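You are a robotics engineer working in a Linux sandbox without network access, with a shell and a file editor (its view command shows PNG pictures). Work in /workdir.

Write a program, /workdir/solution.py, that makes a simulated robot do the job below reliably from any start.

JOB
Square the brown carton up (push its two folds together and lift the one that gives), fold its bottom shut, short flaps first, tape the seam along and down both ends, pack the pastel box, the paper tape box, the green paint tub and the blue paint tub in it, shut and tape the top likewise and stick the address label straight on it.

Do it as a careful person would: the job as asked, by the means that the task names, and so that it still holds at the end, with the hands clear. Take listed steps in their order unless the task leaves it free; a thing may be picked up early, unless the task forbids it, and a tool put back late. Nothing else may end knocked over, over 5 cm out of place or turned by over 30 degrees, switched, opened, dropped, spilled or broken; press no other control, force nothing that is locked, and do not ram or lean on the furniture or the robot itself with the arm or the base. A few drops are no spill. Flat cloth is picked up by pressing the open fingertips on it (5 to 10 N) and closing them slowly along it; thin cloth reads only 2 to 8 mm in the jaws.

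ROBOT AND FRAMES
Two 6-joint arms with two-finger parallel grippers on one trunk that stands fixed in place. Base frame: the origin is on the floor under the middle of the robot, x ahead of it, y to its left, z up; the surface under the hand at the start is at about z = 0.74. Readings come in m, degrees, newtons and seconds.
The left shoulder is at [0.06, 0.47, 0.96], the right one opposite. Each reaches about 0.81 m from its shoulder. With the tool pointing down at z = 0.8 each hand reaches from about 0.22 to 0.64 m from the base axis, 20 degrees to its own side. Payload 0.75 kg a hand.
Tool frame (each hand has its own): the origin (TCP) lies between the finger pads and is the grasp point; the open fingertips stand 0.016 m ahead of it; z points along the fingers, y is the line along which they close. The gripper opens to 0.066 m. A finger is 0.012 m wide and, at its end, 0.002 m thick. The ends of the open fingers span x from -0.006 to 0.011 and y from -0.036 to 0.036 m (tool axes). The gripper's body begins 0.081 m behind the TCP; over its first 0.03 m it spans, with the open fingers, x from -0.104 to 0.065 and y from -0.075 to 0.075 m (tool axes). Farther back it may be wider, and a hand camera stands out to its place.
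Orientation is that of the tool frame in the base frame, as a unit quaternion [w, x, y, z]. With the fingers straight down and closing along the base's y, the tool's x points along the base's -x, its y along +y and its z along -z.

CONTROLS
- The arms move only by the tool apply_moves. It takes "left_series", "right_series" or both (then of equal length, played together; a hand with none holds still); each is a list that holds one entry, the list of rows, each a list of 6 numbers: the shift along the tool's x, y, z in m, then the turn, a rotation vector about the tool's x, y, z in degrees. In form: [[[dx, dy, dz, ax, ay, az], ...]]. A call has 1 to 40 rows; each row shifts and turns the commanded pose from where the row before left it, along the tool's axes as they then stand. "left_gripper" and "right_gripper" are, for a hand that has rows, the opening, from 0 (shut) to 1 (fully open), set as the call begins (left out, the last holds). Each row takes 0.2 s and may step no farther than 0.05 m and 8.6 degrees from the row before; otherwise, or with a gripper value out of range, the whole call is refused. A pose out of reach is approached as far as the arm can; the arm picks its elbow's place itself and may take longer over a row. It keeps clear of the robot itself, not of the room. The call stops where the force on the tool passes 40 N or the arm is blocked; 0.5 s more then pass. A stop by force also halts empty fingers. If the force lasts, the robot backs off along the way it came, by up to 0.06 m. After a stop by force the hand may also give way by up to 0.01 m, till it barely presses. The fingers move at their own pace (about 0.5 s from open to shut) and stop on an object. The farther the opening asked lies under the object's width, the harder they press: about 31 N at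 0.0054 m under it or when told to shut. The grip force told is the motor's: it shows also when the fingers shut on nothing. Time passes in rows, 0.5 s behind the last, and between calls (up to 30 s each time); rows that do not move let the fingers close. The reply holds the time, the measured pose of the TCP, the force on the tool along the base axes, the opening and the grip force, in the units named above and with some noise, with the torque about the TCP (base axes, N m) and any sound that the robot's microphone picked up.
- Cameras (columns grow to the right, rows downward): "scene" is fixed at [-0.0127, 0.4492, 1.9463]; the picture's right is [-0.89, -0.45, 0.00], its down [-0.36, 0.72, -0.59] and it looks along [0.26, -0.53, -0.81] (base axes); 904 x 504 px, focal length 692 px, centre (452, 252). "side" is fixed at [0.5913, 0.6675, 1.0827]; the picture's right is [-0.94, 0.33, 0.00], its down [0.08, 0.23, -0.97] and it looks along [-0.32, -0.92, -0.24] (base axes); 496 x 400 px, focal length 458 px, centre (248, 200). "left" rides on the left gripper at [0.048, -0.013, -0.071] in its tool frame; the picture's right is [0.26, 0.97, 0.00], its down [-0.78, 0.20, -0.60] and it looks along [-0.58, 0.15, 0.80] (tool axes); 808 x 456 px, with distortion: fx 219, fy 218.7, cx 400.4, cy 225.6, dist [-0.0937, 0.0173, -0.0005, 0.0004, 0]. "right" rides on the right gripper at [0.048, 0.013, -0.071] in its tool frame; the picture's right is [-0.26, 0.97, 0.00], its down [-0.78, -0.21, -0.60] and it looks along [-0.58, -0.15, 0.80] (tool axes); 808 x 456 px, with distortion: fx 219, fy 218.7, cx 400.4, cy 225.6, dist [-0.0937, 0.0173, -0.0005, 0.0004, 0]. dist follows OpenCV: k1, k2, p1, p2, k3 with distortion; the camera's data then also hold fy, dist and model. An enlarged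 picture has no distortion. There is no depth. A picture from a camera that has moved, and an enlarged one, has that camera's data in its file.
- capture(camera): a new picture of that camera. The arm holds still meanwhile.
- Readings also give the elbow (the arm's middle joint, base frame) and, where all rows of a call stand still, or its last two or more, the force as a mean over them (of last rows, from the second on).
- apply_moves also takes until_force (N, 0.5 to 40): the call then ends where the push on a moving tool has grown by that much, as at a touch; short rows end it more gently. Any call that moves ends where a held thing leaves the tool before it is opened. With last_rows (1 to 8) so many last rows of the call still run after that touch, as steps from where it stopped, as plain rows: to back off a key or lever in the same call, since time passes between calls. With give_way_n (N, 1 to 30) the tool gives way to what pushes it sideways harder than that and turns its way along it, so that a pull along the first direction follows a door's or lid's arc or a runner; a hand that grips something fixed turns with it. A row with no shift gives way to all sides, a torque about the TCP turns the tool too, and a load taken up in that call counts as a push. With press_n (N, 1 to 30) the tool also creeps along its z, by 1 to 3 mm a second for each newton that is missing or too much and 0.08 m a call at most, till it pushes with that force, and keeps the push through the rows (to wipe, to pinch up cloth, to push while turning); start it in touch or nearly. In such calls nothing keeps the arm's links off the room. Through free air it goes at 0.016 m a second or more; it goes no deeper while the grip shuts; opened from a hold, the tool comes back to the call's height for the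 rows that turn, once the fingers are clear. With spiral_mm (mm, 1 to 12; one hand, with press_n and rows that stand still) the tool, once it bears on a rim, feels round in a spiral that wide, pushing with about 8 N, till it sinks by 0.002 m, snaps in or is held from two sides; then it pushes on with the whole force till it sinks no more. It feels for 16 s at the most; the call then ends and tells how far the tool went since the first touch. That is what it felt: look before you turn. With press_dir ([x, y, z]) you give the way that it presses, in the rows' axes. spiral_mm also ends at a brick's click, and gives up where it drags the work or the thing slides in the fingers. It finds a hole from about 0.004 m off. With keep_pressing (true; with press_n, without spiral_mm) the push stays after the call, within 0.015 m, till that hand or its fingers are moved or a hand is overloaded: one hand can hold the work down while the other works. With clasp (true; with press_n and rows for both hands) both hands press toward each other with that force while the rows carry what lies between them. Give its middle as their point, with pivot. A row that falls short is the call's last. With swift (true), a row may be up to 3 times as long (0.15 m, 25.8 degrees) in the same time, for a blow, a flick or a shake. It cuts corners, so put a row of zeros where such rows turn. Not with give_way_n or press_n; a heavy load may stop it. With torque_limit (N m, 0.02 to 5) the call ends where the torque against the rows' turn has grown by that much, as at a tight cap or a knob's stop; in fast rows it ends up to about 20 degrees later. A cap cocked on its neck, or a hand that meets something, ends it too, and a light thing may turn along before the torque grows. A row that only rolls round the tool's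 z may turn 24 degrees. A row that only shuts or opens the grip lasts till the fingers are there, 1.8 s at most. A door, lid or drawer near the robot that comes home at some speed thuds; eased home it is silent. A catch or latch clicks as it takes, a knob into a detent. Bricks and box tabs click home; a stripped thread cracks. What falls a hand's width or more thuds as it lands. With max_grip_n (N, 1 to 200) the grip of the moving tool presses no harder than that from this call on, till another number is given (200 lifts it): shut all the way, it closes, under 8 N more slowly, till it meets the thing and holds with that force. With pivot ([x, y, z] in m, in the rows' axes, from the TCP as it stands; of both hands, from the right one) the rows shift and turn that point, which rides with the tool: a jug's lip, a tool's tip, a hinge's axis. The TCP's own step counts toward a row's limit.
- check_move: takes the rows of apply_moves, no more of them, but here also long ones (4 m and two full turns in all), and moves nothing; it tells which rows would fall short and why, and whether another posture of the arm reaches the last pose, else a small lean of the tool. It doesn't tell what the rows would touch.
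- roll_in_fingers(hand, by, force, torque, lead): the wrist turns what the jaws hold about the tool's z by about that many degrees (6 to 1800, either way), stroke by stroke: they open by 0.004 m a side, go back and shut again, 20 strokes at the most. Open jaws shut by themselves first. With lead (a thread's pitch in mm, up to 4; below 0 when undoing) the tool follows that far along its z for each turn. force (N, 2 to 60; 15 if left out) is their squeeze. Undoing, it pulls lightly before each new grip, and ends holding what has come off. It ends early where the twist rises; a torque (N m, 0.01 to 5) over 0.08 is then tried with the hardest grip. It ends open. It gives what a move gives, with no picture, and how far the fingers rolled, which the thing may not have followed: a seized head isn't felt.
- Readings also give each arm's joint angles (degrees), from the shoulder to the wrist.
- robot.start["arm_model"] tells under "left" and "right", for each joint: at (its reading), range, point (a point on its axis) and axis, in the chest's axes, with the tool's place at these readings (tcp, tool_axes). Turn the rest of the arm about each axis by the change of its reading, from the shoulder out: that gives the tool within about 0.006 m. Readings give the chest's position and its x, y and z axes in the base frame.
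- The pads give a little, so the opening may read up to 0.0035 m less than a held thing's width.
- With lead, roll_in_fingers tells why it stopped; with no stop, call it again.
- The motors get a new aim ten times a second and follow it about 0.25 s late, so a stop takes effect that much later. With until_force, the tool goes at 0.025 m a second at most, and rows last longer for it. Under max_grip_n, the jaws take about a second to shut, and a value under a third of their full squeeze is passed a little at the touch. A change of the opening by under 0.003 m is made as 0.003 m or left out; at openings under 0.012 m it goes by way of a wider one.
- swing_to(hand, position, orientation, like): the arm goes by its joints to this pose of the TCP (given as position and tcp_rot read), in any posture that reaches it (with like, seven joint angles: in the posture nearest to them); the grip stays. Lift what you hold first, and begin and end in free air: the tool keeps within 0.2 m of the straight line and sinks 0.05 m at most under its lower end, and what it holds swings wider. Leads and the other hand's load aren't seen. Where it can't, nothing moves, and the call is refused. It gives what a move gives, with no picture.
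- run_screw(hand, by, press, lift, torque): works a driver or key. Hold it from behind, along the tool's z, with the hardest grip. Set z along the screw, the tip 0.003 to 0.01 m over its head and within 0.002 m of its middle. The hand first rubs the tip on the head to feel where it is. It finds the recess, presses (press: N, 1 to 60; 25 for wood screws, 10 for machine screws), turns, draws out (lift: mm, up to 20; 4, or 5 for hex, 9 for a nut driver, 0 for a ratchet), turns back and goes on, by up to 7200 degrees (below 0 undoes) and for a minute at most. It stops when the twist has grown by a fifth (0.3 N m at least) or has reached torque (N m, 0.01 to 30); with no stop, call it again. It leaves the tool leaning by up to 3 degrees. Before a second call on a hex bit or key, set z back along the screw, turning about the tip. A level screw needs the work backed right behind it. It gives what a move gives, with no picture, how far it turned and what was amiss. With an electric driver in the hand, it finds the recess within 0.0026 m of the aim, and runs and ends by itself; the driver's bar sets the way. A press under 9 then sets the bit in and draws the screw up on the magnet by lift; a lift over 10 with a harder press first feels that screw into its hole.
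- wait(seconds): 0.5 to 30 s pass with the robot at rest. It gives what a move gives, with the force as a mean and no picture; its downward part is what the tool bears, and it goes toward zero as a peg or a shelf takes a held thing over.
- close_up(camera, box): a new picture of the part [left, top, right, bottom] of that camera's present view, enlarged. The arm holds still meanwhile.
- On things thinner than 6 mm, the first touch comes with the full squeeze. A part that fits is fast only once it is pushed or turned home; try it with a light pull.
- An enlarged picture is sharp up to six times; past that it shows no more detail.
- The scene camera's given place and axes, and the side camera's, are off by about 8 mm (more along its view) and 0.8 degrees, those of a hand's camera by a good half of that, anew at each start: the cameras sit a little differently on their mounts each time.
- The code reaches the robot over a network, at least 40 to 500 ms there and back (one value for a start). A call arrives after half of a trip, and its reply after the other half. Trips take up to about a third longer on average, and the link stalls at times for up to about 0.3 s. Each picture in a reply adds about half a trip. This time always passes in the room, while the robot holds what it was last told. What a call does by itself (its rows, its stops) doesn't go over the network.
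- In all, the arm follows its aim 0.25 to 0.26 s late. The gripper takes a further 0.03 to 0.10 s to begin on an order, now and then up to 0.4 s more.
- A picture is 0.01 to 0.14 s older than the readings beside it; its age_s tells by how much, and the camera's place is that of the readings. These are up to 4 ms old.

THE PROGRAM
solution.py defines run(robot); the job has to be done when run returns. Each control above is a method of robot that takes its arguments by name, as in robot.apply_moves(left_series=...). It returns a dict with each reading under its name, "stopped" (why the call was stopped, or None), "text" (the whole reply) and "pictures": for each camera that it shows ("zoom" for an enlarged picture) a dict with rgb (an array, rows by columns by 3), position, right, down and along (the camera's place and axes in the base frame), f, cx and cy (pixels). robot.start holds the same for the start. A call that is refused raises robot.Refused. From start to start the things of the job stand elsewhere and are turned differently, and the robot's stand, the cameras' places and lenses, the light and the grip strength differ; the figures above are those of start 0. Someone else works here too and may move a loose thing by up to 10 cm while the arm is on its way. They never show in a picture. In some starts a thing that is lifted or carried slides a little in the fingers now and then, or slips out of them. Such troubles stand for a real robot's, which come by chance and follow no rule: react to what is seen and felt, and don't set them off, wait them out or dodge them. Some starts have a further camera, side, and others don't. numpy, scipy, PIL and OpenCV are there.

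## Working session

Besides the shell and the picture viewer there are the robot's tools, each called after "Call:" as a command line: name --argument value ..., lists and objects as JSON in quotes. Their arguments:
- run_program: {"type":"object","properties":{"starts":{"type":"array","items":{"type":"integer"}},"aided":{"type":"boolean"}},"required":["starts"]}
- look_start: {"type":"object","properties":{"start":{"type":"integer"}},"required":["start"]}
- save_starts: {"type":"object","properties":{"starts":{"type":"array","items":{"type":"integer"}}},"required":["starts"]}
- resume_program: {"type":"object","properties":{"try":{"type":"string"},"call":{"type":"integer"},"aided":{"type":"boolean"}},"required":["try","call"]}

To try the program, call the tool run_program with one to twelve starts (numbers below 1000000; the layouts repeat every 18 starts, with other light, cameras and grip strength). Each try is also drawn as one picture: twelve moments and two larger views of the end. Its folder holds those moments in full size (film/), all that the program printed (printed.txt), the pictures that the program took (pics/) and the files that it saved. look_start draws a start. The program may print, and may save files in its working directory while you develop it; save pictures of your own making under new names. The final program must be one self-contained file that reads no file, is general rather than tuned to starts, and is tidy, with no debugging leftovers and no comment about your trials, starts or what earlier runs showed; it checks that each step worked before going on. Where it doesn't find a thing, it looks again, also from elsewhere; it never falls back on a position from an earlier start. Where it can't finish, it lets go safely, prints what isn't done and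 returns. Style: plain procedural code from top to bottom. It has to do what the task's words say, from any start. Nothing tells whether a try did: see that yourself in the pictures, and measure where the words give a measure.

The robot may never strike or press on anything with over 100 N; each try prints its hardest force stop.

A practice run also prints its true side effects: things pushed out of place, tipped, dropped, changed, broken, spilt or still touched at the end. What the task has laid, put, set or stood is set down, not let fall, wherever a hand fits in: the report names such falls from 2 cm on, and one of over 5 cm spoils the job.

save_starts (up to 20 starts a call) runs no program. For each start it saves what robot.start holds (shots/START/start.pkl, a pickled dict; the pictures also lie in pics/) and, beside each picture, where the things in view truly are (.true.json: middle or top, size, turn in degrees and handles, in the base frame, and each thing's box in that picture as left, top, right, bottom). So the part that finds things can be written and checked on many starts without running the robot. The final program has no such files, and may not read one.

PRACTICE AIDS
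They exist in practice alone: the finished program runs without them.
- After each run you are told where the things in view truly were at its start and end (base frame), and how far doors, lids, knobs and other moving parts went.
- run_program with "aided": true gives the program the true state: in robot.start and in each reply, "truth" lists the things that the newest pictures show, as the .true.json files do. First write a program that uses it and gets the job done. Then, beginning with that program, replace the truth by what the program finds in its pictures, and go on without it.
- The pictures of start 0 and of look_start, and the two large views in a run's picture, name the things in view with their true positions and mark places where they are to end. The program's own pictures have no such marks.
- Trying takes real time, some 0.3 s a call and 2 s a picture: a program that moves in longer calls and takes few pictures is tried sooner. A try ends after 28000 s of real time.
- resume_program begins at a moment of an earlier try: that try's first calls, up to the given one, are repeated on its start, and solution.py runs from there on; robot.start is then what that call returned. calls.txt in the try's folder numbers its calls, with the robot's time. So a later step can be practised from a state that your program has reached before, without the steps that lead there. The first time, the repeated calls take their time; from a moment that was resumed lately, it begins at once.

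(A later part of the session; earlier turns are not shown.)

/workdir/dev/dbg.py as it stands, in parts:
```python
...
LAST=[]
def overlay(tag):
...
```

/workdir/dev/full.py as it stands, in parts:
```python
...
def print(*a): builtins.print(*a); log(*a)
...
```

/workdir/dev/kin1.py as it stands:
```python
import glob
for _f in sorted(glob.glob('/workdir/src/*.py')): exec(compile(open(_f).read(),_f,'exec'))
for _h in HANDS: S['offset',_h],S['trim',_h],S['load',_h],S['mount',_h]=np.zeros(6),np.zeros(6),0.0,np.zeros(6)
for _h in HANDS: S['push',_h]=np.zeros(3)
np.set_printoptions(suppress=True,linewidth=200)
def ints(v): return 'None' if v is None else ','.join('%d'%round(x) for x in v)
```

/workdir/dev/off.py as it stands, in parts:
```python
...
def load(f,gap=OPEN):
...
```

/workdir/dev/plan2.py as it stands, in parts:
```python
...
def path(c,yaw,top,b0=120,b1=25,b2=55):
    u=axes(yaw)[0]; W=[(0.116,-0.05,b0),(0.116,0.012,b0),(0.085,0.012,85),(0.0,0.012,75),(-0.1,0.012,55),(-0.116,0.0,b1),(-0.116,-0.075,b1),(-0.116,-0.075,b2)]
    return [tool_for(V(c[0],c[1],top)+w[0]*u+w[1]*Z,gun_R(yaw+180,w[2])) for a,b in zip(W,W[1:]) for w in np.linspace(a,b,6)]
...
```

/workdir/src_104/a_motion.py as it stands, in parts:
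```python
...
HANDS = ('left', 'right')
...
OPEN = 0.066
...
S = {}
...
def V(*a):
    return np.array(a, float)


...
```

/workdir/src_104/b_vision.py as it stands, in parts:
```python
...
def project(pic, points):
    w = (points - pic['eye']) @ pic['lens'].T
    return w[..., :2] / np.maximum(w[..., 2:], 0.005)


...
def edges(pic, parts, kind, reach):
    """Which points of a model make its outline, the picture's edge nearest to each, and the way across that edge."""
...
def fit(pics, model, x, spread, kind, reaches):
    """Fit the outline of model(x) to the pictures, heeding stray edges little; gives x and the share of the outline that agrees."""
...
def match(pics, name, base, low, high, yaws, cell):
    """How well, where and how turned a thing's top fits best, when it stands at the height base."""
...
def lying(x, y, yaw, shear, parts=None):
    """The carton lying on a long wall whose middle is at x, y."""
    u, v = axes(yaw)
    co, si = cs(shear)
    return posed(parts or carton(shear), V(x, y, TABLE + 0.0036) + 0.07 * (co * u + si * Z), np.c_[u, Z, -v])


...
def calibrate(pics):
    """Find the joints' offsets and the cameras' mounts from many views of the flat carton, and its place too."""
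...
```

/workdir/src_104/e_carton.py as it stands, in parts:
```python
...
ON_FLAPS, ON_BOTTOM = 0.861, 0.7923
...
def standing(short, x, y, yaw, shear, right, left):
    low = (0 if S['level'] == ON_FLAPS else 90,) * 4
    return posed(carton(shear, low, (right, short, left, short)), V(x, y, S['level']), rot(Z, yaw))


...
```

```bash
cd /workdir && cat src/b_vision.py; cat dev/off.py
```

```text
# ------------------------------------------------------------------ seeing

FINGER = [(0.017, (-0.007, 0.012), (-0.001, 0.004)), (-0.03, (-0.022, 0.016), (0, 0.028)), (-0.065, (-0.05, 0.01), (0, 0.04))]


def finger(side, gap):
    """Points along the edges of a finger, in tool axes."""
    rings = np.array([[V(x, side * (gap / 2 + y), z) for x in xs for y in ys] for z, xs, ys in FINGER])
    return np.linspace(rings[:-1], rings[1:], 6).reshape(-1, 3)


def prepare(name, raw):
    """A picture without its distortion, with the readings that place its camera."""
    rgb = raw['rgb']
    K = np.array([[raw['f'], 0, raw['cx']], [0, raw.get('fy', raw['f']), raw['cy']], [0, 0, 1]])
    if 'dist' in raw:
        plain = K + np.array([[0, 0, 44], [0, 0, 24], [0, 0, 0]])
        size = rgb.shape[1] + 88, rgb.shape[0] + 48
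        maps = cv2.initUndistortRectifyMap(K, np.array(raw['dist'], float), None, plain, size, cv2.CV_32FC1)
        rgb, K = cv2.remap(rgb, *maps, cv2.INTER_CUBIC), plain
    pic = dict(name=name, rgb=cv2.GaussianBlur(rgb.astype(np.float32), (0, 0), 0.6), K=K, q=S.get(('read', name)),
               told=(np.array(raw['position']), np.c_[raw['right'], raw['down'], raw['along']]))
    place(pic)
    free = np.uint8(rgb.max(2) > 0)
    if name in HANDS:
        p, R = fk(name, joints(name))
        for s in (-1, 1):
            paint(free, project(pic, finger(s, S['gap', name]) @ R.T + p), 0)
    pic['free'] = cv2.erode(free, np.ones((5, 5))).astype(np.float32)
    return pic


def place(pic):
    """Put the camera where the calibration says that it truly is."""
    name, (eye, M) = pic['name'], pic['told']
    mount = S.get(('mount', name), np.zeros(6))
    p, R, p1, R1 = 0, np.eye(3), 0, np.eye(3)
    if name in HANDS:
        (p, R), (p1, R1) = fk(name, pic['q']), fk(name, pic['q'] + S['offset', name])
    pic['eye'] = p1 + R1 @ (R.T @ (eye - p) + mount[3:] / 1000)
    pic['lens'] = pic['K'] @ (R1 @ turned(mount[:3]) @ R.T @ M).T
    return pic


def picture(name):
    return prepare(name, call('capture', camera=name)['pictures'][name])


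def project(pic, points):
    w = (points - pic['eye']) @ pic['lens'].T
    return w[..., :2] / np.maximum(w[..., 2:], 0.005)


def paint(image, corners, value):
    cv2.fillConvexPoly(image, np.int32(cv2.convexHull(np.float32(np.clip(corners, -20000, 20000))) * 8), value, shift=3)


def sample(image, uv, order=1):
    return map_coordinates(image, [uv[..., 1], uv[..., 0]], order=order, cval=np.nan)


def grid(low, high, z, cell):
    x, y = np.meshgrid(np.arange(low[0], high[0], cell), np.arange(low[1], high[1], cell))
    return np.dstack([x, y, np.full_like(x, z)])


def balance(pics):
    """Take the colour cast of a camera from the grey table, which is bluer than the carton in any light."""
    points = grid((0.25, -0.5), (0.6, 0.2), TABLE, 0.005)
    rgb = np.vstack([np.stack([sample(p['rgb'][..., k], project(p, points)).ravel() for k in range(3)], 1) for p in pics])
    rgb = rgb[(rgb.min(1) > 70) & (rgb.max(1) < 250)]
    tint = np.log(rgb / rgb.mean(1, keepdims=True))
    warmth = tint[:, 0] - tint[:, 2]
    middle = np.median(tint[warmth <= np.percentile(warmth, 40)], 0)
    for width in (0.12, 0.08):
        middle = np.median(tint[np.abs(tint - middle).max(1) < width], 0)
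    S['white', pics[0]['name']] = np.exp(middle).astype(np.float32)


def paper(rgb):
    """How near each pixel comes to the whitest thing round it, with fine print left out."""
    white = cv2.morphologyEx(rgb.min(2), cv2.MORPH_CLOSE, np.ones((5, 5)))
    return 3 * white / (cv2.dilate(white, np.ones((81, 81))) + 1) - 2


def shade(pic, kind):
    """How much each pixel has of a colour, from 0 to 1."""
    if kind not in pic:
        white = S['white', pic['name']]
        r, g, b = np.minimum(pic['rgb'] / white, 250 / white.max()).transpose(2, 0, 1)
        total = r + g + b + 40
        pic[kind] = np.clip({
            'tan': lambda: (r - b) / np.where(r < 249 / white.max(), 0.2 * total, 25),
            'green': lambda: (g - np.maximum(r, b)) / total / 0.15,
            'blue': lambda: (b - r - np.maximum(g - b, 0)) / total / 0.1,
            'pink': lambda: (np.minimum(r, b) - g - 6) / 14,
            'pale': lambda: 1.2 - (r - b) / total / 0.12,
            'paper': lambda: paper(pic['rgb']),
            'light': lambda: (total - 40) / 765,
            'bright': lambda: (total - 430) / 170,
            'bright green': lambda: np.minimum((total - 430) / 170, (np.minimum(g - b, 2 * (g - r) + 20) - 10) / 20),
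            'bright blue': lambda: np.minimum((total - 430) / 170, (np.minimum(b - g, b - r) + 30) / 15),
        }[kind](), 0, 1)
    return pic[kind]


def solid(corner, a, b, c, step=0.01):
    """Points along the edges of a block, and the edges' directions."""
    points, ways = [], []
    for d, e, f in ((a, b, c), (b, c, a), (c, a, b)):
        size = np.linalg.norm(d)
        n = int(size / step + 0.37)
        line = corner + np.outer(np.arange(n) + 0.5, d) / max(n, 1)
        points += [line, line + e, line + f, line + e + f]
        ways.append(np.tile(d / size, (4 * n, 1)))
    return np.vstack(points), np.vstack(ways), corner + np.array(list(np.ndindex(2, 2, 2))) @ np.array([a, b, c])


def drum(middle, radius, half):
    """The same for an upright cylinder."""
    ring = np.array([V(*cs(angle), 0) for angle in range(0, 360, 5)])
    rims = np.vstack([middle + radius * ring + z * Z for z in (-half, half)])
    sides = np.vstack([middle + radius * ring[::2] + z * Z for z in np.linspace(-half, half, 7)[1:-1]])
    return np.vstack([rims, sides]), np.vstack([np.cross(Z, ring)] * 2 + [np.tile(Z, (len(sides), 1))]), rims


def carton(shear, low=(0, 0, 0, 0), high=(0, 0, 0, 0)):
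    """Walls and flaps about the carton's middle, x along the seam. The flaps go round from the long one at -y; 90 is shut."""
    e = V(*cs(shear), 0)
    folds = [-0.1 * X - 0.07 * e, 0.1 * X - 0.07 * e, 0.1 * X + 0.07 * e, -0.1 * X + 0.07 * e]
    parts = []
    for k in range(4):
        a, side = folds[k], folds[(k + 1) % 4] - folds[k]
        size = 0.14 if k % 2 else 0.2
        out, half = np.cross(side / size, Z), 0.047 if k % 2 else 0.0505
        parts.append(solid(a - half * Z, side, 2 * half * Z, 0.0036 * out))
        for s, angles in ((-1, low), (1, high)):
            co, si = cs(angles[k])
            face = co * out + s * si * Z
            parts.append(solid(a + 0.0025 * side / size + s * half * Z + 0.0018 * (out - face), side * (1 - 0.005 / size),
                               0.0703 * (s * co * Z - si * out), 0.0036 * face))
    return parts


def posed(parts, p, R):
    return [(points @ R.T + p, ways @ R.T, corners @ R.T + p) for points, ways, corners in parts]


def edges(pic, parts, kind, reach):
    """Which points of a model make its outline, the picture's edge nearest to each, and the way across that edge."""
    points, ways = [np.vstack([part[k] for part in parts]) for k in (0, 1)]
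    cover = np.zeros(pic['rgb'].shape[:2], np.uint8)
    for part in parts:
        paint(cover, project(pic, part[2]), 1)
    cover = cover.astype(np.float32)
    uv = project(pic, points)
    out = (project(pic, points + 0.001 * ways) - uv)[:, ::-1] * V(1, -1)
    out /= np.linalg.norm(out, axis=1, keepdims=True) + 1e-9
    out[sample(cover, uv + 2 * out) > sample(cover, uv - 2 * out)] *= -1
    free = (sample(cover, uv + 1.5 * out) < 0.5) & (sample(cover, uv + 5 * out) < 0.5) & (sample(cover, uv - 2 * out) > 0.5)
    which = np.flatnonzero(free & (sample(pic['free'], uv) > 0.5) & ((points - pic['eye']) @ pic['lens'][2] > 0.02))
    uv, out = uv[which], out[which]
    steps = np.arange(-reach - 3, reach + 3.1, 0.5)
    line = uv[:, None] + steps[:, None] * out[:, None]
    colour, light = sample(shade(pic, kind), line), sample(shade(pic, 'light'), line)
    n = len(steps) - 12
    fall = np.nan_to_num(sum(colour[:, k:k + n] - colour[:, k + 7:k + 7 + n] for k in range(6)) / 6)
    fall *= (light[:, 12:] > 0.55 * light[:, :-12]) & (light[:, 12:] > 0.2)
    best = np.clip((fall * (1 - 0.3 * np.abs(steps[6:-6]) / reach)).argmax(1), 1, n - 2)
    a, b, c = [fall[np.arange(len(uv)), best + k] for k in (-1, 0, 1)]
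    off = steps[best + 6] + 0.5 * np.clip((a - c) / (2 * (a - 2 * b + c) - 1e-9), -0.5, 0.5)
    found = b > 0.25
    hidden = (sample(pic['rgb'].min(2), uv - 3 * out) > 243) | (sample(shade(pic, 'light'), uv + 4 * out) < 0.2)
    return which[found], (uv + off[:, None] * out)[found], out[found], np.sum(found | ~hidden)


def fit(pics, model, x, spread, kind, reaches):
    """Fit the outline of model(x) to the pictures, heeding stray edges little; gives x and the share of the outline that agrees."""
    first, spread = np.array(x, float), np.array(spread, float)

    def misses(z, seen, prior=True):
        parts = model(first + z * spread)
        points = np.vstack([part[0] for part in parts])
        return np.concatenate([((project(pic, points[which]) - at) * out).sum(1)
                               for pic, (which, at, out, _) in zip(pics, seen)] + [z] * prior)

    def loss(square):
        prior = np.arange(len(square)) >= len(square) - len(first)
        return np.where(prior, [square, 1 + 0 * square, 0 * square], [np.log1p(square), 1 / (1 + square), -1 / (1 + square) ** 2])

    z = np.zeros(len(first))
    for reach in reaches:
        parts = model(first + z * spread)
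        seen = [edges(pic, parts, kind, reach) for pic in pics]
        z = least_squares(misses, z, args=(seen,), loss=loss, f_scale=max(0.7, reach / 5), max_nfev=8).x
    return first + z * spread, np.sum(np.abs(misses(z, seen, False)) < 1.5) / max(40, sum(s[3] for s in seen))


def from_above(pics, kind, points):
    """A colour over a level grid, as the mean of the pictures that show each cell."""
    total, weight = 0, 0.3
    for pic in pics:
        uv = np.float32(project(pic, points))
        free = cv2.remap(pic['free'], uv, None, cv2.INTER_LINEAR)
        total = total + free * cv2.remap(shade(pic, kind), uv, None, cv2.INTER_LINEAR)
        weight = weight + free
    return total / weight


def match(pics, name, base, low, high, yaws, cell):
    """How well, where and how turned a thing's top fits best, when it stands at the height base."""
    pattern, size, height = TOPS[name][:3]
    patterns = [pattern] + ([GLARING[name]] if base == STAND and name in GLARING else [])
    points = grid(V(*low) - size, V(*high) + size, base + height, cell)
    n = int(size / cell)
    x, y = np.meshgrid(*[np.arange(-n, n + 1) * cell] * 2)
    maps = {kind: from_above(pics, kind, points) for pattern in patterns for kind, _, _ in pattern(x, y)}
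    best = -1, None
    for pattern, yaw in product(patterns, yaws):
        co, si = cs(yaw)
        scores = []
        for kind, inside, beside in pattern(co * x + si * y, co * y - si * x):
            inside = np.clip(0.5 - inside / cell, 0, 1)
            beside = np.clip(0.5 - beside / cell, 0, 1) * (1 - inside)
            scores.append(cv2.matchTemplate(maps[kind], np.float32(inside / inside.sum() - beside / beside.sum()), cv2.TM_CCORR))
        score = np.prod(np.maximum(scores, 0), 0) ** (1 / len(scores))
        score *= (points[n:-n, n:-n, 0] < STAND_EDGE - 0.01) | (base != STAND)
        i, j = np.unravel_index(score.argmax(), score.shape)
        if score[i, j] > best[0]:
            best = score[i, j], V(*points[i + n, j + n, :2], yaw)
    return best


def oblong(x, y, length, width):
    """The distance from an oblong's outline, below zero inside."""
    return np.maximum(np.abs(x) - length / 2, np.abs(y) - width / 2)


def patch(kind, distance, rim):
    """A shape that has more of a colour than the rim round it."""
    return kind, distance, distance - rim


def pastel_top(x, y):
    bars = lambda first, count: oblong(x + 0.038 - 0.0095 * (first + count / 2), y + 0.009, 0.0095 * count, 0.026)
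    return [patch('tan', bars(0, 3), 0.008), patch('green', bars(3, 1), 0.008), patch('blue', bars(4, 3), 0.008)]


def gun_top(x, y):
    roll, handle = np.hypot(x - 0.037, y - 0.010), oblong(x + 0.088, y + 0.015, 0.13, 0.022)
    return [patch('tan', np.abs(roll - 0.0455) - 0.0075, 0.01), patch('blue', roll - 0.037, 0.012), patch('blue', handle, 0.012)]


def fallen_gun_top(x, y):
    """The gun wrong side up: its side plate covers more than half of the roll."""
    roll, handle = np.hypot(x - 0.037, y + 0.010), oblong(x + 0.088, y - 0.015, 0.13, 0.022)
    ring = np.abs(roll - 0.0455) - 0.0075
    return [('tan', np.maximum(ring, y + 0.024), ring - 0.008), ('blue', np.maximum(roll - 0.037, y + 0.024), roll - 0.045),
            patch('blue', handle, 0.012)]


def label_top(x, y):
    """The label on its dark feeder, with the strip of backing that shows to either side."""
    sides = [('paper', oblong(x - s * 0.018, y - 0.016, 0.024, 0.058), oblong(x - s * 0.041, y - 0.03, 0.022, 0.086)) for s in (-1, 1)]
    return sides + [('paper', oblong(x, y - 0.033, 0.06, 0.024), oblong(x, y - 0.062, 0.06, 0.034)),
                    ('paper', oblong(abs(x) - 0.038, y + 0.018, 0.016, 0.01), oblong(abs(x) - 0.038, y + 0.003, 0.016, 0.02))]


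def tape_box_top(x, y, kind='pink'):
    d = oblong(x, y, 0.085, 0.048)
    return [(kind, np.maximum(d, -d - 0.005), np.maximum(-d, d - 0.007))]


# For each thing: the pattern of its top, that pattern's radius and height, the yaws to try and the least good score.
TOPS = {
    'flat carton': (lambda x, y: [patch('tan', oblong(x - 0.07, y, 0.34, 0.24), 0.04)], 0.33, 0.008, range(-180, 0, 5), 0.4),
    'carton': (lambda x, y: [patch('tan', oblong(x, y, 0.24, 0.18), 0.08)], 0.21, 0.0, range(-110, 30, 10), 0.2),
    'pastel box': (pastel_top, 0.056, 0.02, range(0, 360, 10), 0.16),
    'paper tape box': (tape_box_top, 0.06, 0.03, range(0, 180, 8), 0.25),
    'green paint tub': (lambda x, y: [patch('green', np.hypot(x, y) - 0.022, 0.008)], 0.032, 0.041, [0], 0.35),
    'blue paint tub': (lambda x, y: [patch('blue', np.hypot(x, y) - 0.022, 0.008)], 0.032, 0.041, [0], 0.35),
    'tape gun': (gun_top, 0.17, 0.05, range(-180, 180, 5), 0.3),
    'fallen gun': (fallen_gun_top, 0.17, 0.05, range(-180, 180, 5), 0.3),
    'address label': (label_top, 0.095, 0.075, range(-150, -29, 6), 0.42),
    'label outline': (lambda x, y: [patch('paper', oblong(x, y, 0.06, 0.09), 0.008)], 0.065, 0.075, range(-150, -29, 6), 0.45),
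    'stuck label': (lambda x, y: [patch('pale', oblong(x, y, 0.09, 0.06), 0.006)], 0.065, 0.0, range(0, 180, 6), 0.25),
}
# On the dark stand the cameras may overexpose a top, so that little is left of its colour.
GLARING = {
    'paper tape box': lambda x, y: tape_box_top(x, y, 'bright'),
    'green paint tub': lambda x, y: [patch('bright green', np.hypot(x, y) - 0.022, 0.008)],
    'blue paint tub': lambda x, y: [patch('bright blue', np.hypot(x, y) - 0.022, 0.008)],
}


def spot(pics, name, base=TABLE, span=0.12):
    """Look for a thing round its last known place, and bring that up to date. Gives how well it is seen, or zero."""
    yaws, least = TOPS[name][3:]
    near = S['seen', name][:2]
    at = match(pics, name, base, near - span, near + span, yaws, 0.003)[1]
    score, at = match(pics, name, base, at[:2] - 0.008, at[:2] + 0.008, at[2] + np.arange(-8, 9) if len(yaws) > 1 else yaws, 0.001)
    if score > least:
        S['seen', name] = at
    return score * (score > least)


def lying(x, y, yaw, shear, parts=None):
    """The carton lying on a long wall whose middle is at x, y."""
    u, v = axes(yaw)
    co, si = cs(shear)
    return posed(parts or carton(shear), V(x, y, TABLE + 0.0036) + 0.07 * (co * u + si * Z), np.c_[u, Z, -v])


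def spot_flat(pics, yaws):
    return match(pics, 'flat carton', TABLE, (0.15, -0.45), (0.6, 0.05), yaws, 0.006)[1]


def slits(pics, at):
    """How clearly the dark slits between the upper flaps show, if the flat carton lies this way round."""
    points = grid((0.032, 0.06), (0.049, 0.115), 0.012, 0.002)
    points = np.vstack([points, points * V(1, -1, 1)]) @ rot(Z, at[2]).T + V(*at[:2], TABLE)
    return np.ptp(from_above(pics, 'light', points).mean(0))


def calibrate(pics):
    """Find the joints' offsets and the cameras' mounts from many views of the flat carton, and its place too."""
    for name in HANDS + ('scene',):
        balance([pic for pic in pics if pic['name'] == name])
    flat = carton(2)

    def model(x):
        S['offset', 'left'], S['mount', 'left'], S['offset', 'right'], S['mount', 'right'], S['mount', 'scene'] = x[3:].reshape(5, 6)
        for pic in pics:
            place(pic)
        return lying(*x[:3], 2, flat)

    spread = [0.05, 0.05, 10] + ([3] * 6 + [0.4] * 3 + [5] * 3) * 2 + [0.8] * 3 + [10] * 3
    start = spot_flat(pics, TOPS['flat carton'][3])
    for _ in range(2):
        x, share = fit(pics, model, np.r_[start, np.zeros(30)], spread, 'tan', (40, 30, 20, 12, 7, 4, 3))
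        model(x)
        start = V(*(x[:2] + 0.14 * axes(x[2])[0][:2]), x[2] + 180)
        if slits(pics, x) > slits(pics, start):
            break
    return x[:3], share
exec(open('/workdir/dev/kin1.py').read())
import pickle,json,glob
from PIL import Image
def raw(f):
    d=json.load(open(f[:-4]+'.json')); d['rgb']=np.array(Image.open(f).convert('RGB')); return d
def load(f,gap=OPEN):
    d=raw(f); name=f[:-4].split('_')[-1]
    if name in HANDS:
        s=SIDE[name]; M=np.c_[V(0.26*s,0.97,0),V(-0.78,0.205*s,-0.6),V(-0.58,0.15*s,0.8)]; U,_,W=np.linalg.svd(M); M=U@W
        U,_,W=np.linalg.svd(np.c_[d['right'],d['down'],d['along']]@M.T); R=U@W
        p=np.array(d['position'])-R@V(0.048,-0.013*s,-0.071); off=S['offset',name]; S['offset',name]=np.zeros(6)
        L=LIMITS.copy(); LIMITS[:,0]-=10; LIMITS[:,1]+=10; q=ik(name,p,R)
        LIMITS[:]=L; S['offset',name]=off; S['read',name]=q; S['gap',name]=gap
    return prepare(name,d)
def state(run,ck): S.update(pickle.load(open('/workdir/runs/%s/ck_%s.pkl'%(run,ck),'rb')))
_s=open('/workdir/dev/dbg.py').read(); exec(_s[_s.index('LAST=[]'):_s.index('def traced')])
```

```bash
cd /workdir && sed -n 1,125p src/c_goods.py; cat dev/dbg.py | head -120; cat dev/full.py; cat dev/s.sh
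```

```text
# ----------------------------------------------------------- getting ready

SIDE = {'left': 1, 'right': -1}
BITE, SLACK = 0.013, 0.015
BODY = np.array([V(x, y, z) for x, z in ((0.045, -0.05), (0.068, -0.055), (-0.104, -0.095)) for y in (-0.03, 0, 0.03)])
# Length, width and height of the goods, and where they wait on the robot's stand.
GOODS = {
    'pastel box': (0.09, 0.052, 0.02, (0.02, 0.04)),
    'paper tape box': (0.085, 0.048, 0.03, (0.1, 0.04)),
    'green paint tub': (0.044, 0.044, 0.041, (0.02, -0.07)),
    'blue paint tub': (0.044, 0.044, 0.041, (0.1, -0.07)),
}
# Poses (x, y, z, yaw, pitch, roll) that see the flat carton from all round, with every joint moving.
VIEWS = {
    'right': [(0.42, -0.25, 0.95, 140, 20, -30), (0.26, -0.46, 0.96, 60, 45, 15), (0.27, -0.47, 0.98, 55, 45, 165),
              (0.2, -0.24, 0.96, 10, 45, 45), (0.26, -0.03, 0.95, -40, 45, -30), (0.21, -0.07, 0.96, -40, 45, 150)],
    'left': [(0.45, 0.12, 0.96, -105, 55, 0), (0.23, 0.18, 1.02, -75, 60, -30), (0.24, -0.03, 0.95, -50, 45, 135),
             (0.21, -0.1, 0.95, -25, 50, 0), (0.29, 0.1, 0.97, -75, 60, -135), (0.43, 0.17, 0.97, -100, 65, 180)],
}


def base_of(name):
    return STAND if S['seen', name][0] < STAND_EDGE else TABLE


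def carry_height():
    return 0.98 if ('seen', 'carton') in S else 0.935


def stretch(h, p, R):
    return np.linalg.norm(p - 0.2 * R[:, 2] - shoulder(h))


def reach_pitch(h, point):
    """How far the fingers must rise from straight down to reach a point."""
    return np.clip(250 * (np.linalg.norm((point - shoulder(h))[:2]) - 0.52), 0, 40)


def elbow_out(h, p, R):
    q = ik(h, p, R)
    return q is not None and q[1] < -25 and SIDE[h] * (chain(h, q)[0] - shoulder(h))[1] > 0.075


def drawn_in(h, p, R):
    """The pose, moved level toward the shoulder as far as the arm needs, or away from it where the elbow would stick out behind."""
    inward = -axes(heading(p - 0.2 * R[:, 2] - shoulder(h)))[0]
    while stretch(h, p, R) > 0.59:
        p = p + 0.005 * inward
    while stretch(h, p, R) < 0.4 and elbow_out(h, p, R):
        p = p - 0.005 * inward
    return p, R


def rise(h, z, **options):
    p, R = goal(h)
    if p[2] < z - 0.005:
        go(h, drawn_in(h, V(*p[:2], z), R), **options)


def rest(*hands):
    for h in hands:
        home = V(0.3, 0.36 * SIDE[h], 1.05)
        if np.linalg.norm(goal(h)[0] - home) > 0.005:
            rise(h, 1.0)
            swing(h, (home, aim(-20 * SIDE[h])), grip=OPEN)


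def look_at(h, point, distance, yaw, pitch, roll=0):
    R = aim(yaw, pitch, roll)
    swing(h, drawn_in(h, point - distance * R[:, 2], R))
    return picture(h)


def get_ready():
    """Calibrate arms and cameras on the flat carton."""
    for attempt in range(3):
        rest(*HANDS)
        pics = [picture('scene')]
        for h, views in VIEWS.items():
            for view in views:
                swing(h, (V(*view[:3]), aim(*view[3:])))
                pics.append(picture(h))
            rest(h)
        S['seen', 'flat carton'], share = calibrate(pics)
        wait(0.5)
        relax(*HANDS)
        if share > 0.8 - 0.1 * attempt:
            return
    raise Failed('the flat carton was not made out')


def survey(names, attempt=0):
    """Find the rough places of things on the table or the stand."""
    rest('right')
    rise('left', 1.0)
    pics = [picture('scene')]
    areas = [(TABLE, (STAND_EDGE, -0.35), (0.68, 0.3))] + [(STAND, (-0.12, -0.3), (STAND_EDGE, 0.25))] * (attempt > 0)
    for x, y in [(0.44, 0.1), (0.28, 0.0)] + [(0.33, -0.13), (0.1, 0.0)] * (attempt > 0):
        pics.append(look_at('left', V(x, y, TABLE), 0.28, -20 - 25 * (attempt % 3), 15 * (x > 0.4) + 10 * (attempt % 2)))
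    for name in names:
        S['seen', name] = max((match(pics, name, *area, TOPS[name][3], 0.003) for area in areas), key=lambda found: found[0])[1]


# --------------------------------------------------------------- the goods

def clearance(points, name):
    """How near some points come to the stand, the label, its feeder, the carton and the other goods."""
    label = S['seen', 'address label']
    feeder = label + 0.038 * axes(label[2])[1]
    blocks = [(V(0, 0, 0), 2 * STAND_EDGE, 1.0, STAND - TABLE), (label, 0.06, 0.09, 0.08), (feeder, 0.12, 0.118, 0.08)]
    blocks += [(S['seen', other], *GOODS[other][:2], GOODS[other][2] + base_of(other) - TABLE) for other in GOODS if other != name]
    if ('seen', 'carton') in S:
        blocks += [(S['seen', 'carton'], 0.21, 0.15, 0.175), (S['seen', 'carton'], 0.2, 0.25, 0.15)]
    else:
        blocks += [(S['seen', 'flat carton'] + 0.07 * axes(S['seen', 'flat carton'][2])[0], 0.34, 0.24, 0.006)]
    gaps = []
    for at, length, width, height in blocks:
        x, y, z = ((points - V(*at[:2], TABLE)) @ rot(Z, at[2])).T
        gaps.append(np.maximum(np.hypot(x, y) - width / 2 if length == width else oblong(x, y, length, width), z - height).min())
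    return min(gaps)


def hand_room(h, p, R, gap, name):
    """The room round the hand in a pose, or None out of reach. The controller keeps the pose that it reads off the stand."""
    q = ik(h, p, R)

# ---- development only
import pickle,base64,zlib,builtins,time
def log(*a):
    with open('log.txt','a') as f: f.write(' '.join(str(x) for x in a)+'\n')
def ints(v): return ','.join('%d'%round(x) for x in v)
_call=call; _begin=begin; _send=send
def call(name,**k):
    r=_call(name,**k); S['n']=S.get('n',0)+1; S['t']=r.get('time_s',S.get('t',0))
    if r.get('truth'):
        S['truth']={t['name']:t for t in r['truth']}
    ex=[l[:110] for l in r['text'].split('\n') if (l.startswith('heard') and not (S.get('mute') and set(l[6:].replace(',',' ').split())<={'rip'})) or 'out of reach' in l or 'would meet' in l]
    if r.get('stopped') or ex: log('%4d >>'%S['n'],name,(r.get('stopped') or '')[:100],*ex)
    return r
def begin(robot):
    if RESUME:
        S.update(pickle.loads(zlib.decompress(base64.b64decode(RESUME[min(RESUME,key=lambda t:abs(t-robot.start.get('time_s',0)))])))); S['robot']=robot
        for h in HANDS: S.setdefault(('push',h),np.zeros(3))
        if ('order','left') in S: return
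        old=dict(S); _begin(robot); S.update({k:old[k] for k in old if k in('n','truth','boxyaw') or k[0]=='cam'})
        S['offset','left']=V(-1.2,-0.2,-0.2,2.6,1.8,-4.2); S['offset','right']=V(-0.9,0.5,-0.3,2.3,0.3,-3.0)
        wait(0.5); relax(*HANDS); return
    _begin(robot)
    S['truth']={t['name']:t for t in robot.start.get('truth',[])}
    for c in ('scene','side'):
        if c in robot.start['pictures']: S['cam',c]={k:v for k,v in robot.start['pictures'][c].items() if k!='rgb'}
def show(tag='',hs=HANDS):
    for h in ([hs] if isinstance(hs,str) else hs):
        log('%4d %s %s %s lag %s F %s g %.1f q %s'%(S['n'],tag,h[0],ints(S['at',h][0]*1000),ints(lag(h)*1000),ints(S['force',h]),S['gap',h]*1000,ints(joints(h))))
def mark(name):
    pickle.dump({k:v for k,v in S.items() if k!='robot'},open('ck_%s.pkl'%name,'wb')); log('MARK',name,S['n'],'t %d'%S.get('t',0))
def _project(pic,P):
    d=np.array(P)-pic['position']; return pic['f']*(d@pic['right'])/(d@pic['along'])+pic['cx'],pic['f']*(d@pic['down'])/(d@pic['along'])+pic['cy']
def peek(cam,P=None,size=0.3):
    if P is None: return call('capture',camera=cam)
    c=S['cam',cam]; u,v=_project(c,P); d=np.linalg.norm(np.array(P)-c['position']); s=c['f']*size/d/2
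    H,W=int(c['cy']*2),int(c['cx']*2); sx=s*W/H
    return call('close_up',camera=cam,box=[int(max(0,u-sx)),int(max(0,v-s)),int(min(W,u+sx)),int(min(H,v+s))])
def now(n): return S['truth'].get('brown carton '+n,{}).get('now')
def true_shear():
    for n in ('left wall','right wall'):
        if now(n) is not None: return now(n)
    return 180-now('back wall') if now('back wall') is not None else -1
def true_box():
    T=S['truth']; g=lambda n:V(*T['brown carton'+n]['centre']) if 'brown carton'+n in T else None
    yaw=T['brown carton']['yaw'] if 'brown carton' in T else S.get('boxyaw',0); S['boxyaw']=yaw
    l,r,f,b=g(' left wall'),g(' right wall'),g(''),g(' back wall')
    if l is not None and r is not None: return (l+r)/2,heading(r-l)
    if f is not None and b is not None: return (f+b)/2,yaw
    return None,yaw
def tell(tag=''):
    if not S.get('truth'): return
    c,yaw=true_box(); T=S['truth']; o=[]
    for e,m in (('bottom','B'),('top','T')):
        o.append(m+' '+' '.join('%s%s'%(s[0],'?' if now(s+' '+e+' flap') is None else '%d'%round(now(s+' '+e+' flap'))) for s in ('left','right','front','back')))
    log('       B',tag,'?' if c is None else ints(c*1000),'yaw %.0f'%yaw,'tilt',T.get('brown carton',{}).get('tilt'),'lw %.1f'%true_shear(),'|',' | '.join(o))
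def tell_of(*keys):
    for n,t in S.get('truth',{}).items():
        if any(k in n for k in keys) and 'centre' in t: log('       T',n,ints(V(*t['centre'])*1000),'yaw',t.get('yaw'),'tilt',t.get('tilt'),t.get('foot_top_z'))
TRUE={'tape gun':'blue tape gun','fallen gun':'blue tape gun','flat carton':'brown carton'}
_match=match
def match(pics,name,base,low,high,yaws,cell):
    r=_match(pics,name,base,low,high,yaws,cell); t=S.get('truth',{}).get(TRUE.get(name,name))
    if (cell<0.002 or high[0]-low[0]>0.3 and 'gun' not in name) and not (name=='fallen gun' and r[0]<0.33) and not (S.get('mute') and r[0]>1.5*TOPS[name][4] and name!='tape gun'):
        log('%4d   match'%S['n'],name,'%.2f'%r[0],ints(r[1]*V(1000,1000,1)),'' if not t else 'err '+ints(np.r_[1000*(r[1][:2]-t['centre'][:2]),wrap(r[1][2]-t['yaw'],180)*(len(yaws)>1)]))
    return r
_fit=fit
def fit(pics,model,x,spread,kind,reaches):
    r=_fit(pics,model,x,spread,kind,reaches); S['fit']=r
    if len(x)<20 and not S.get('quiet'): log('%4d   fit'%S['n'],'%.2f'%r[1],ints(r[0][:2]*1000),' '.join('%.1f'%a for a in r[0][2:]))
    S['lastfit']=None; LAST[:]=[pics,model(r[0]),kind]
    return r
LAST=[]
def overlay(tag):
    pics,parts,kind=LAST; ims=[]
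    for p in pics[:4]:
        im=np.clip(p['rgb'],0,255).astype(np.uint8).copy(); im[p['free']==0]//=2
        pts=project(p,np.vstack([k[0] for k in parts])); w,at,out,n=edges(p,parts,kind,3)
        lo,hi=np.clip(pts.min(0)-20,0,im.shape[1::-1]).astype(int),np.clip(pts.max(0)+20,0,im.shape[1::-1]).astype(int)
        if (hi-lo).min()<10: continue
        k=min(400/(hi-lo)[0],290/(hi-lo)[1]); im=cv2.resize(im[lo[1]:hi[1],lo[0]:hi[0]],None,fx=k,fy=k)
        for a in (pts-lo+0.5)*k: cv2.circle(im,(int(a[0]),int(a[1])),0,(0,0,255),-1)
        for a in (at-lo+0.5)*k: cv2.circle(im,(int(a[0]),int(a[1])),1,(255,0,0),-1)
        ims.append(np.pad(im[:290,:400],((0,290-min(290,im.shape[0])),(0,400-min(400,im.shape[1])),(0,0))))
    if ims: cv2.imwrite('fit_%04d_%s.png'%(S['n'],tag),np.hstack(ims)[...,::-1])
def traced(*names):
    for n in names:
        def make(n,f):
            def g(*a,**k):
                r=f(*a,**k); log('%4d'%S['n'],n,*[x if isinstance(x,str) else np.round(x,3).tolist() for x in a if not isinstance(x,(dict,list,tuple))],'->',r if not isinstance(r,(tuple,np.ndarray)) else [x if isinstance(x,str) else np.round(x,3).tolist() for x in r]); return r
            return g
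        globals()[n]=make(n,globals()[n])
def guarded(f):
    def run(robot):
        import traceback
        try: f(robot)
        except Exception: log(traceback.format_exc()[-600:])
        log('END call',S.get('n'),'t %d'%S.get('t',0))
    return run
def inhand():
    p,Rt=S['at','right']; t=S['truth'].get('blue tape gun')
    if t: log('       gun in tool',ints(Rt.T@(V(*t['centre'])-p)*1000),'tilt',t['tilt'],t['foot_top_z'])
def after(name,f):
    g=globals()[name]
    def w(*a,**k):
        r=g(*a,**k); f(r,*a); return r
    globals()[name]=w
def ends(tag):
    c,yaw,u,v=frame(); top=c+LID*Z; ims=[]; rise('right',1.0)
    for s in(1,-1):
        R=aim(yaw+(90 if s<0 else 0),0,(180 if s>0 else -90)); p=top+s*0.15*u+0.02*Z
        R=aim(yaw+40,10,140) if s>0 else aim(yaw+60,0,60)
        swing('right',drawn_in('right',p+0.1*Z,R),grip=OPEN); go('right',drawn_in('right',p,R)); pic=picture('right'); rise('right',1.0)
        a,b=np.meshgrid(np.arange(-0.08,0.08,0.0005),np.arange(-0.01,0.11,0.0005))
        im=np.clip(cv2.remap(pic['rgb'],np.float32(project(pic,top+s*0.1036*u+a[...,None]*v-b[...,None]*Z)),None,cv2.INTER_LINEAR)*1.3,0,255).astype(np.uint8)
        for k in range(11): cv2.line(im,(0,20+20*k),(30 if k%5 else 60,20+20*k),(255,0,0),1)
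        ims.append(im)
    R=aim(yaw+90,10,0); swing('right',drawn_in('right',top+0.1*Z+0.03*v,R)); pic=picture('right')
    a,b=np.meshgrid(np.arange(-0.12,0.12,0.000667),np.arange(-0.08,0.08,0.000667))
    ims.append(np.clip(cv2.remap(pic['rgb'],np.float32(project(pic,top+a[...,None]*u-b[...,None]*v)),None,cv2.INTER_LINEAR),0,255).astype(np.uint8)[:240])
traced('see_carton','lay_tape','see_hang','fold_long','find_lying')
def loud(name,bad):
    g=globals()[name]
    def w(*a,**k):
        r=g(*a,**k)
        if bad(r): log('%4d'%S['n'],'!!',name,[x for x in a if isinstance(x,(str,int))],r); tell_of(*[x for x in a if isinstance(x,str) and len(x)>6]) if any(isinstance(x,str) and len(x)>6 for x in a) else 0
        return r
    globals()[name]=w
for _n in('grasp','find','lower_in','find_gun'): loud(_n,(lambda r:not r and 'level' in S) if _n=='find_gun' else lambda r:not r)
_w=wait
def wait(t):
    _w(t)
    if t==20 and S['gap','left']<0.03 and S['gap','left']>0.008: log('       pinch',*['%s g %.1f lag %s'%(h[0],S['gap',h]*1000,ints(lag(h)*1000)) for h in HANDS])
after('fold_short',lambda r:tell('short'))
after('fold_long',lambda r,*a:tell('long'))
after('push_folds',lambda r,*a:tell('pushed'))
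after('lay_tape',lambda r:(tell('taped'),inhand()))
after('lay_gun',lambda r,*a:tell_of('gun'))
after('right_gun',lambda r:(wait(0.5),log('%4d !! right_gun'%S['n']),peek('scene',V(0.4,-0.5,0.78),0.45),tell_of('gun')))
after('lower_in',lambda r,n:inbox(n))
after('take_label',lambda r:lab('off'))
after('see_hang',lambda r,*a:(overlay('g') if not r else 0,log('        hang',ints(S['hang'][0]*1000),'%.1f'%S['hang'][1])))
trace_roll()
after('see_carton',lambda r,*a:overlay('c') if S['fit'][1]<0.56 else 0)
_pf=push_folds; _mv=move
def push_folds(c,yaw,*a):
    global move
    def move(w,**k):
        r=_mv(w,**k)
        if np.linalg.norm(S['push','left'])>0.1 or k.get('step')==0.003: log('%4d    push %.0f'%(S['n'],np.linalg.norm(S['push','left'])),*['%s z %d lag %s F %s'%(h[0],S['at',h][0][2]*1000,ints(lag(h)*1000),ints(S['force',h])) for h in HANDS])
        return r
    _pf(c,yaw,*a); move=_mv
def staged(k,f):
    def g():
        if k<S.get('step',0): return
        log('==',k,STEPS[k][0]); f(); S['step']=k+1
        if k>1: tell()
        mark('%d'%(k+1-(k>6)) if k not in(6,13) else 'g%d'%k)
        if k in(5,9,12): peek('scene',frame()[0],0.22)
    return g
STEPS=[(n,staged(k,globals()[f.__name__])) for k,(n,f) in enumerate(STEPS)]
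_b2=begin
def begin(robot): _b2(robot); S['mute']=True; S.setdefault('taken',{})
def print(*a): builtins.print(*a); log(*a)
_run=run
@guarded
def run(robot):
    _run(robot)
    if 'level' in S: lab('end'); tell_of('paint','pastel','paper')
#!/bin/bash
python3 /workdir/dev/sum.py $1 | sed 's/Not done.*//' | grep -v "END call" | sed 's/\[[0-9]*@[0-9]*\] *//g; s/~[0-9]* *//g; s/>> apply_moves stopped in //; s/the force on the tool passed its limit.*/F40/; s/.*label end.*on box/ label/; s/ gap [0-9].*//; s/\. //g' | tr '\n' ' ' | sed 's/#####/\n/g' | cut -c1-900; echo
```

```bash
cd /workdir && cat dev/kin1.py | head -20; cat > dev/plain.py <<'E'
# offline helpers for runs of the plain build
exec(open('/workdir/dev/off.py').read())
import os
def files(run): return sorted(glob.glob('/workdir/runs/%s/pics/*.png'%run),key=lambda f:int(f.split('/')[-1].split('_')[0]))
def num(f): return int(f.split('/')[-1].split('_')[0])
def cal(run):
    c='/workdir/runs/%s/cal.pkl'%run
    for h in HANDS: S['offset',h]=np.zeros(6); S['mount',h]=np.zeros(6); S['trim',h]=np.zeros(6); S['load',h]=0; S['push',h]=0*Z
    S['mount','scene']=np.zeros(6)
    if os.path.exists(c): S.update(pickle.load(open(c,'rb'))); return
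    fs=[f for f in files(run) if num(f)>0][:13]
    x,share=calibrate([load(f) for f in fs]); S['share']=share
    pickle.dump({k:v for k,v in S.items() if k=='share' or k[0] in('offset','mount','white')},open(c,'wb'))
def P(run,n,gap=OPEN): return load([f for f in files(run) if num(f)==n][0],gap)
E
cat > dev/t40.py <<'E'
exec(open('/workdir/dev/plain.py').read())
run='104_start170'; cal(run); print(S['share'],S['offset','left'].round(1),S['offset','right'].round(1),S['mount','scene'].round(1))
S['level']=ON_FLAPS
def tryit(ns,at,guess):
    pics=[P(run,n) for n in ns]
    x,share=fit(pics,lambda x:standing(guess[0],*x),[*at,90,guess[1],guess[1]],[0.02,0.02,10,5,12,12],'tan',(30,18,10,5,3))
    print(ns,guess,'->',x.round(3),'%.2f'%share); LAST[:]=[pics,standing(guess[0],*x),'tan']; S['n']=ns[0]; return x
at=V(0.31,-0.12,-15)
os.chdir('/workdir/pics')
x=tryit((394,395,396),at,(95,52)); overlay('x')
x=tryit((399,400,401),at,(95,52)); overlay('x')
for ns in((438,439),(441,442),(444,445)):
    tryit(ns,x[:3],(95,52)); overlay('x')
    pics=[P(run,n) for n in ns]; a=match(pics,'carton',S['level'],x[:2]-0.13,x[:2]+0.13,x[2]+np.arange(-30,31,10),0.006); print(a)
    for g in((95,52),(0,0),(95,0)): tryit(ns,a[1],g)
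E
time python3 dev/t40.py; grep -n "def look_round" -A14 src/*.py
```

```text
import glob
for _f in sorted(glob.glob('/workdir/src/*.py')): exec(compile(open(_f).read(),_f,'exec'))
for _h in HANDS: S['offset',_h],S['trim',_h],S['load',_h],S['mount',_h]=np.zeros(6),np.zeros(6),0.0,np.zeros(6)
for _h in HANDS: S['push',_h]=np.zeros(3)
np.set_printoptions(suppress=True,linewidth=200)
def ints(v): return 'None' if v is None else ','.join('%d'%round(x) for x in v)
0.6920435031482541 [-0.8 -0.1  0.1  2.   1.  -1.9] [ 0.4  0.4 -0.4 -2.4  1.4 -1.8] [  0.7   1.5  -1.  -15.2  10.7   4.3]
(394, 395, 396) (95, 52) -> [  0.315  -0.125 -13.081  85.922  54.764  48.922] 0.42
(399, 400, 401) (95, 52) -> [  0.314  -0.126 -14.106  86.584  55.486  48.668] 0.43
(438, 439) (95, 52) -> [  0.315  -0.128 -14.334  87.894  55.825  59.159] 0.47
(np.float32(0.36436194), array([  0.22604875,  -0.09973077, -24.10592717]))
(438, 439) (95, 52) -> [  0.251  -0.113 -16.483  88.312  56.988  52.994] 0.48
(438, 439) (0, 0) -> [  0.247  -0.112 -14.023  92.885  29.5   -41.486] 0.29
(438, 439) (95, 0) -> [  0.248  -0.111 -15.933  91.366  28.701   0.466] 0.39
(441, 442) (95, 52) -> [  0.314  -0.128 -13.853  86.742  55.984  53.694] 0.50
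(np.float32(0.4138147), array([  0.25604875,  -0.11173077, -24.10592717]))
(441, 442) (95, 52) -> [  0.249  -0.112 -16.515  90.453  57.082  51.729] 0.47
(441, 442) (0, 0) -> [  0.248  -0.112 -15.389  91.809  29.21    0.   ] 0.35
(441, 442) (95, 0) -> [ 0.274 -0.107 -9.029 57.664 18.063 47.742] 0.34
(444, 445) (95, 52) -> [ 0.289 -0.131 -3.976 57.392 55.298 56.532] 0.43
(np.float32(0.42196146), array([  0.26804875,  -0.11173077, -24.10592717]))
(444, 445) (95, 52) -> [  0.25   -0.114 -17.369  89.251  56.921  47.037] 0.59
(444, 445) (0, 0) -> [  0.292  -0.115 -14.672  67.728  20.925  12.144] 0.23
(444, 445) (95, 0) -> [ 0.28  -0.114 -8.236 52.307 19.933 51.496] 0.44
src/d_square.py:7:def look_round(middle, attempt, hands=HANDS):
src/d_square.py-8-    """Pictures of the carton from both sides and from the scene camera."""
src/d_square.py-9-    for h in hands:
src/d_square.py-10-        rise(h, middle[2] + 0.16)
src/d_square.py-11-    views = {h: aim(-(65 + 12 * attempt) * SIDE[h], 38) for h in hands}
src/d_square.py-12-    for h, R in views.items():
src/d_square.py-13-        swing(h, drawn_in(h, middle - R @ V(-0.05, 0, 0.27 + 0.01 * attempt), R), grip=OPEN)
src/d_square.py-14-    return [picture(name) for name in hands + ('scene',)]
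src/d_square.py-15-
src/d_square.py-16-
src/d_square.py-17-def find_lying(shears):
src/d_square.py-18-    """The middle of the wall that the carton lies on, its yaw and how far the carton stands open."""
src/d_square.py-19-    for attempt in range(4):
src/d_square.py-20-        at = S['seen', 'flat carton']
src/d_square.py-21-        pics = look_round(V(*at[:2], TABLE + 0.05) + 0.04 * axes(at[2])[0], attempt)
real	0m15.326s
user	0m19.212s
sys	0m0.216s
```

```bash
cd /workdir && cat > dev/t41.py <<'E'
exec(open('/workdir/dev/plain.py').read())
import sys
run=sys.argv[1]; cal(run)
fs=[f for f in files(run) if num(f)>0][:13]
for h in HANDS: S['offset',h]=np.zeros(6)
pics=[load(f) for f in fs]; x,share=calibrate(pics); print(x,share,[S['white',n].round(2) for n in('left','right','scene')])
parts=lying(*x,2); ims=[]
for p in pics[:12]:
    im=np.clip(p['rgb'],0,255).astype(np.uint8).copy(); im[p['free']==0]//=2
    allp=np.vstack([k[0] for k in parts]); pts=project(p,allp); w,at,out,n=edges(p,parts,'tan',3)
    good=np.abs(((project(p,allp[w])-at)*out).sum(1))<1.5; print(p['name'],n,len(w),good.sum())
    lo,hi=np.clip(pts.min(0)-20,0,im.shape[1::-1]).astype(int),np.clip(pts.max(0)+20,0,im.shape[1::-1]).astype(int)
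    k=min(400/(hi-lo)[0],290/(hi-lo)[1]); im=cv2.resize(im[lo[1]:hi[1],lo[0]:hi[0]],None,fx=k,fy=k)
    for a in (pts-lo+0.5)*k: cv2.circle(im,(int(a[0]),int(a[1])),0,(0,0,255),-1)
    for a,g in zip((at-lo+0.5)*k,good): cv2.circle(im,(int(a[0]),int(a[1])),1,(0,255,0) if g else (255,0,0),-1)
    ims.append(np.pad(im[:290,:400],((0,290-min(290,im.shape[0])),(0,400-min(400,im.shape[1])),(0,0))))
M=np.vstack([np.hstack(ims[i:i+4]) for i in(0,4,8)]); cv2.imwrite('/workdir/pics/b.png',M[...,::-1])
E
python3 dev/t41.py 104_start170; rm -f pics/a.png; python3 - <<'E'
from PIL import Image
import glob
fs=sorted(glob.glob('/workdir/pics/fit_0[34]*_x.png')); ims=[Image.open(f) for f in fs]
M=Image.new('RGB',(1600,870))
M.paste(ims[0],(0,0)); M.paste(ims[1],(0,290)); M.paste(ims[2],(0,580)); M.paste(ims[4],(800,580)); M.save('/workdir/pics/a.png')
E
```

```text
[   0.27577725   -0.09369867 -100.94432494] 0.6849155503785672 [array([1.02, 0.99, 0.99], dtype=float32), array([0.99, 1.  , 1.02], dtype=float32), array([1.01, 1.  , 1.  ], dtype=float32)]
scene 291 130 90
right 81 77 70
right 139 115 103
right 167 122 114
right 67 60 60
right 77 77 77
right 129 91 85
left 132 123 109
left 80 75 75
left 158 112 100
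left 57 57 56
left 188 132 118
```

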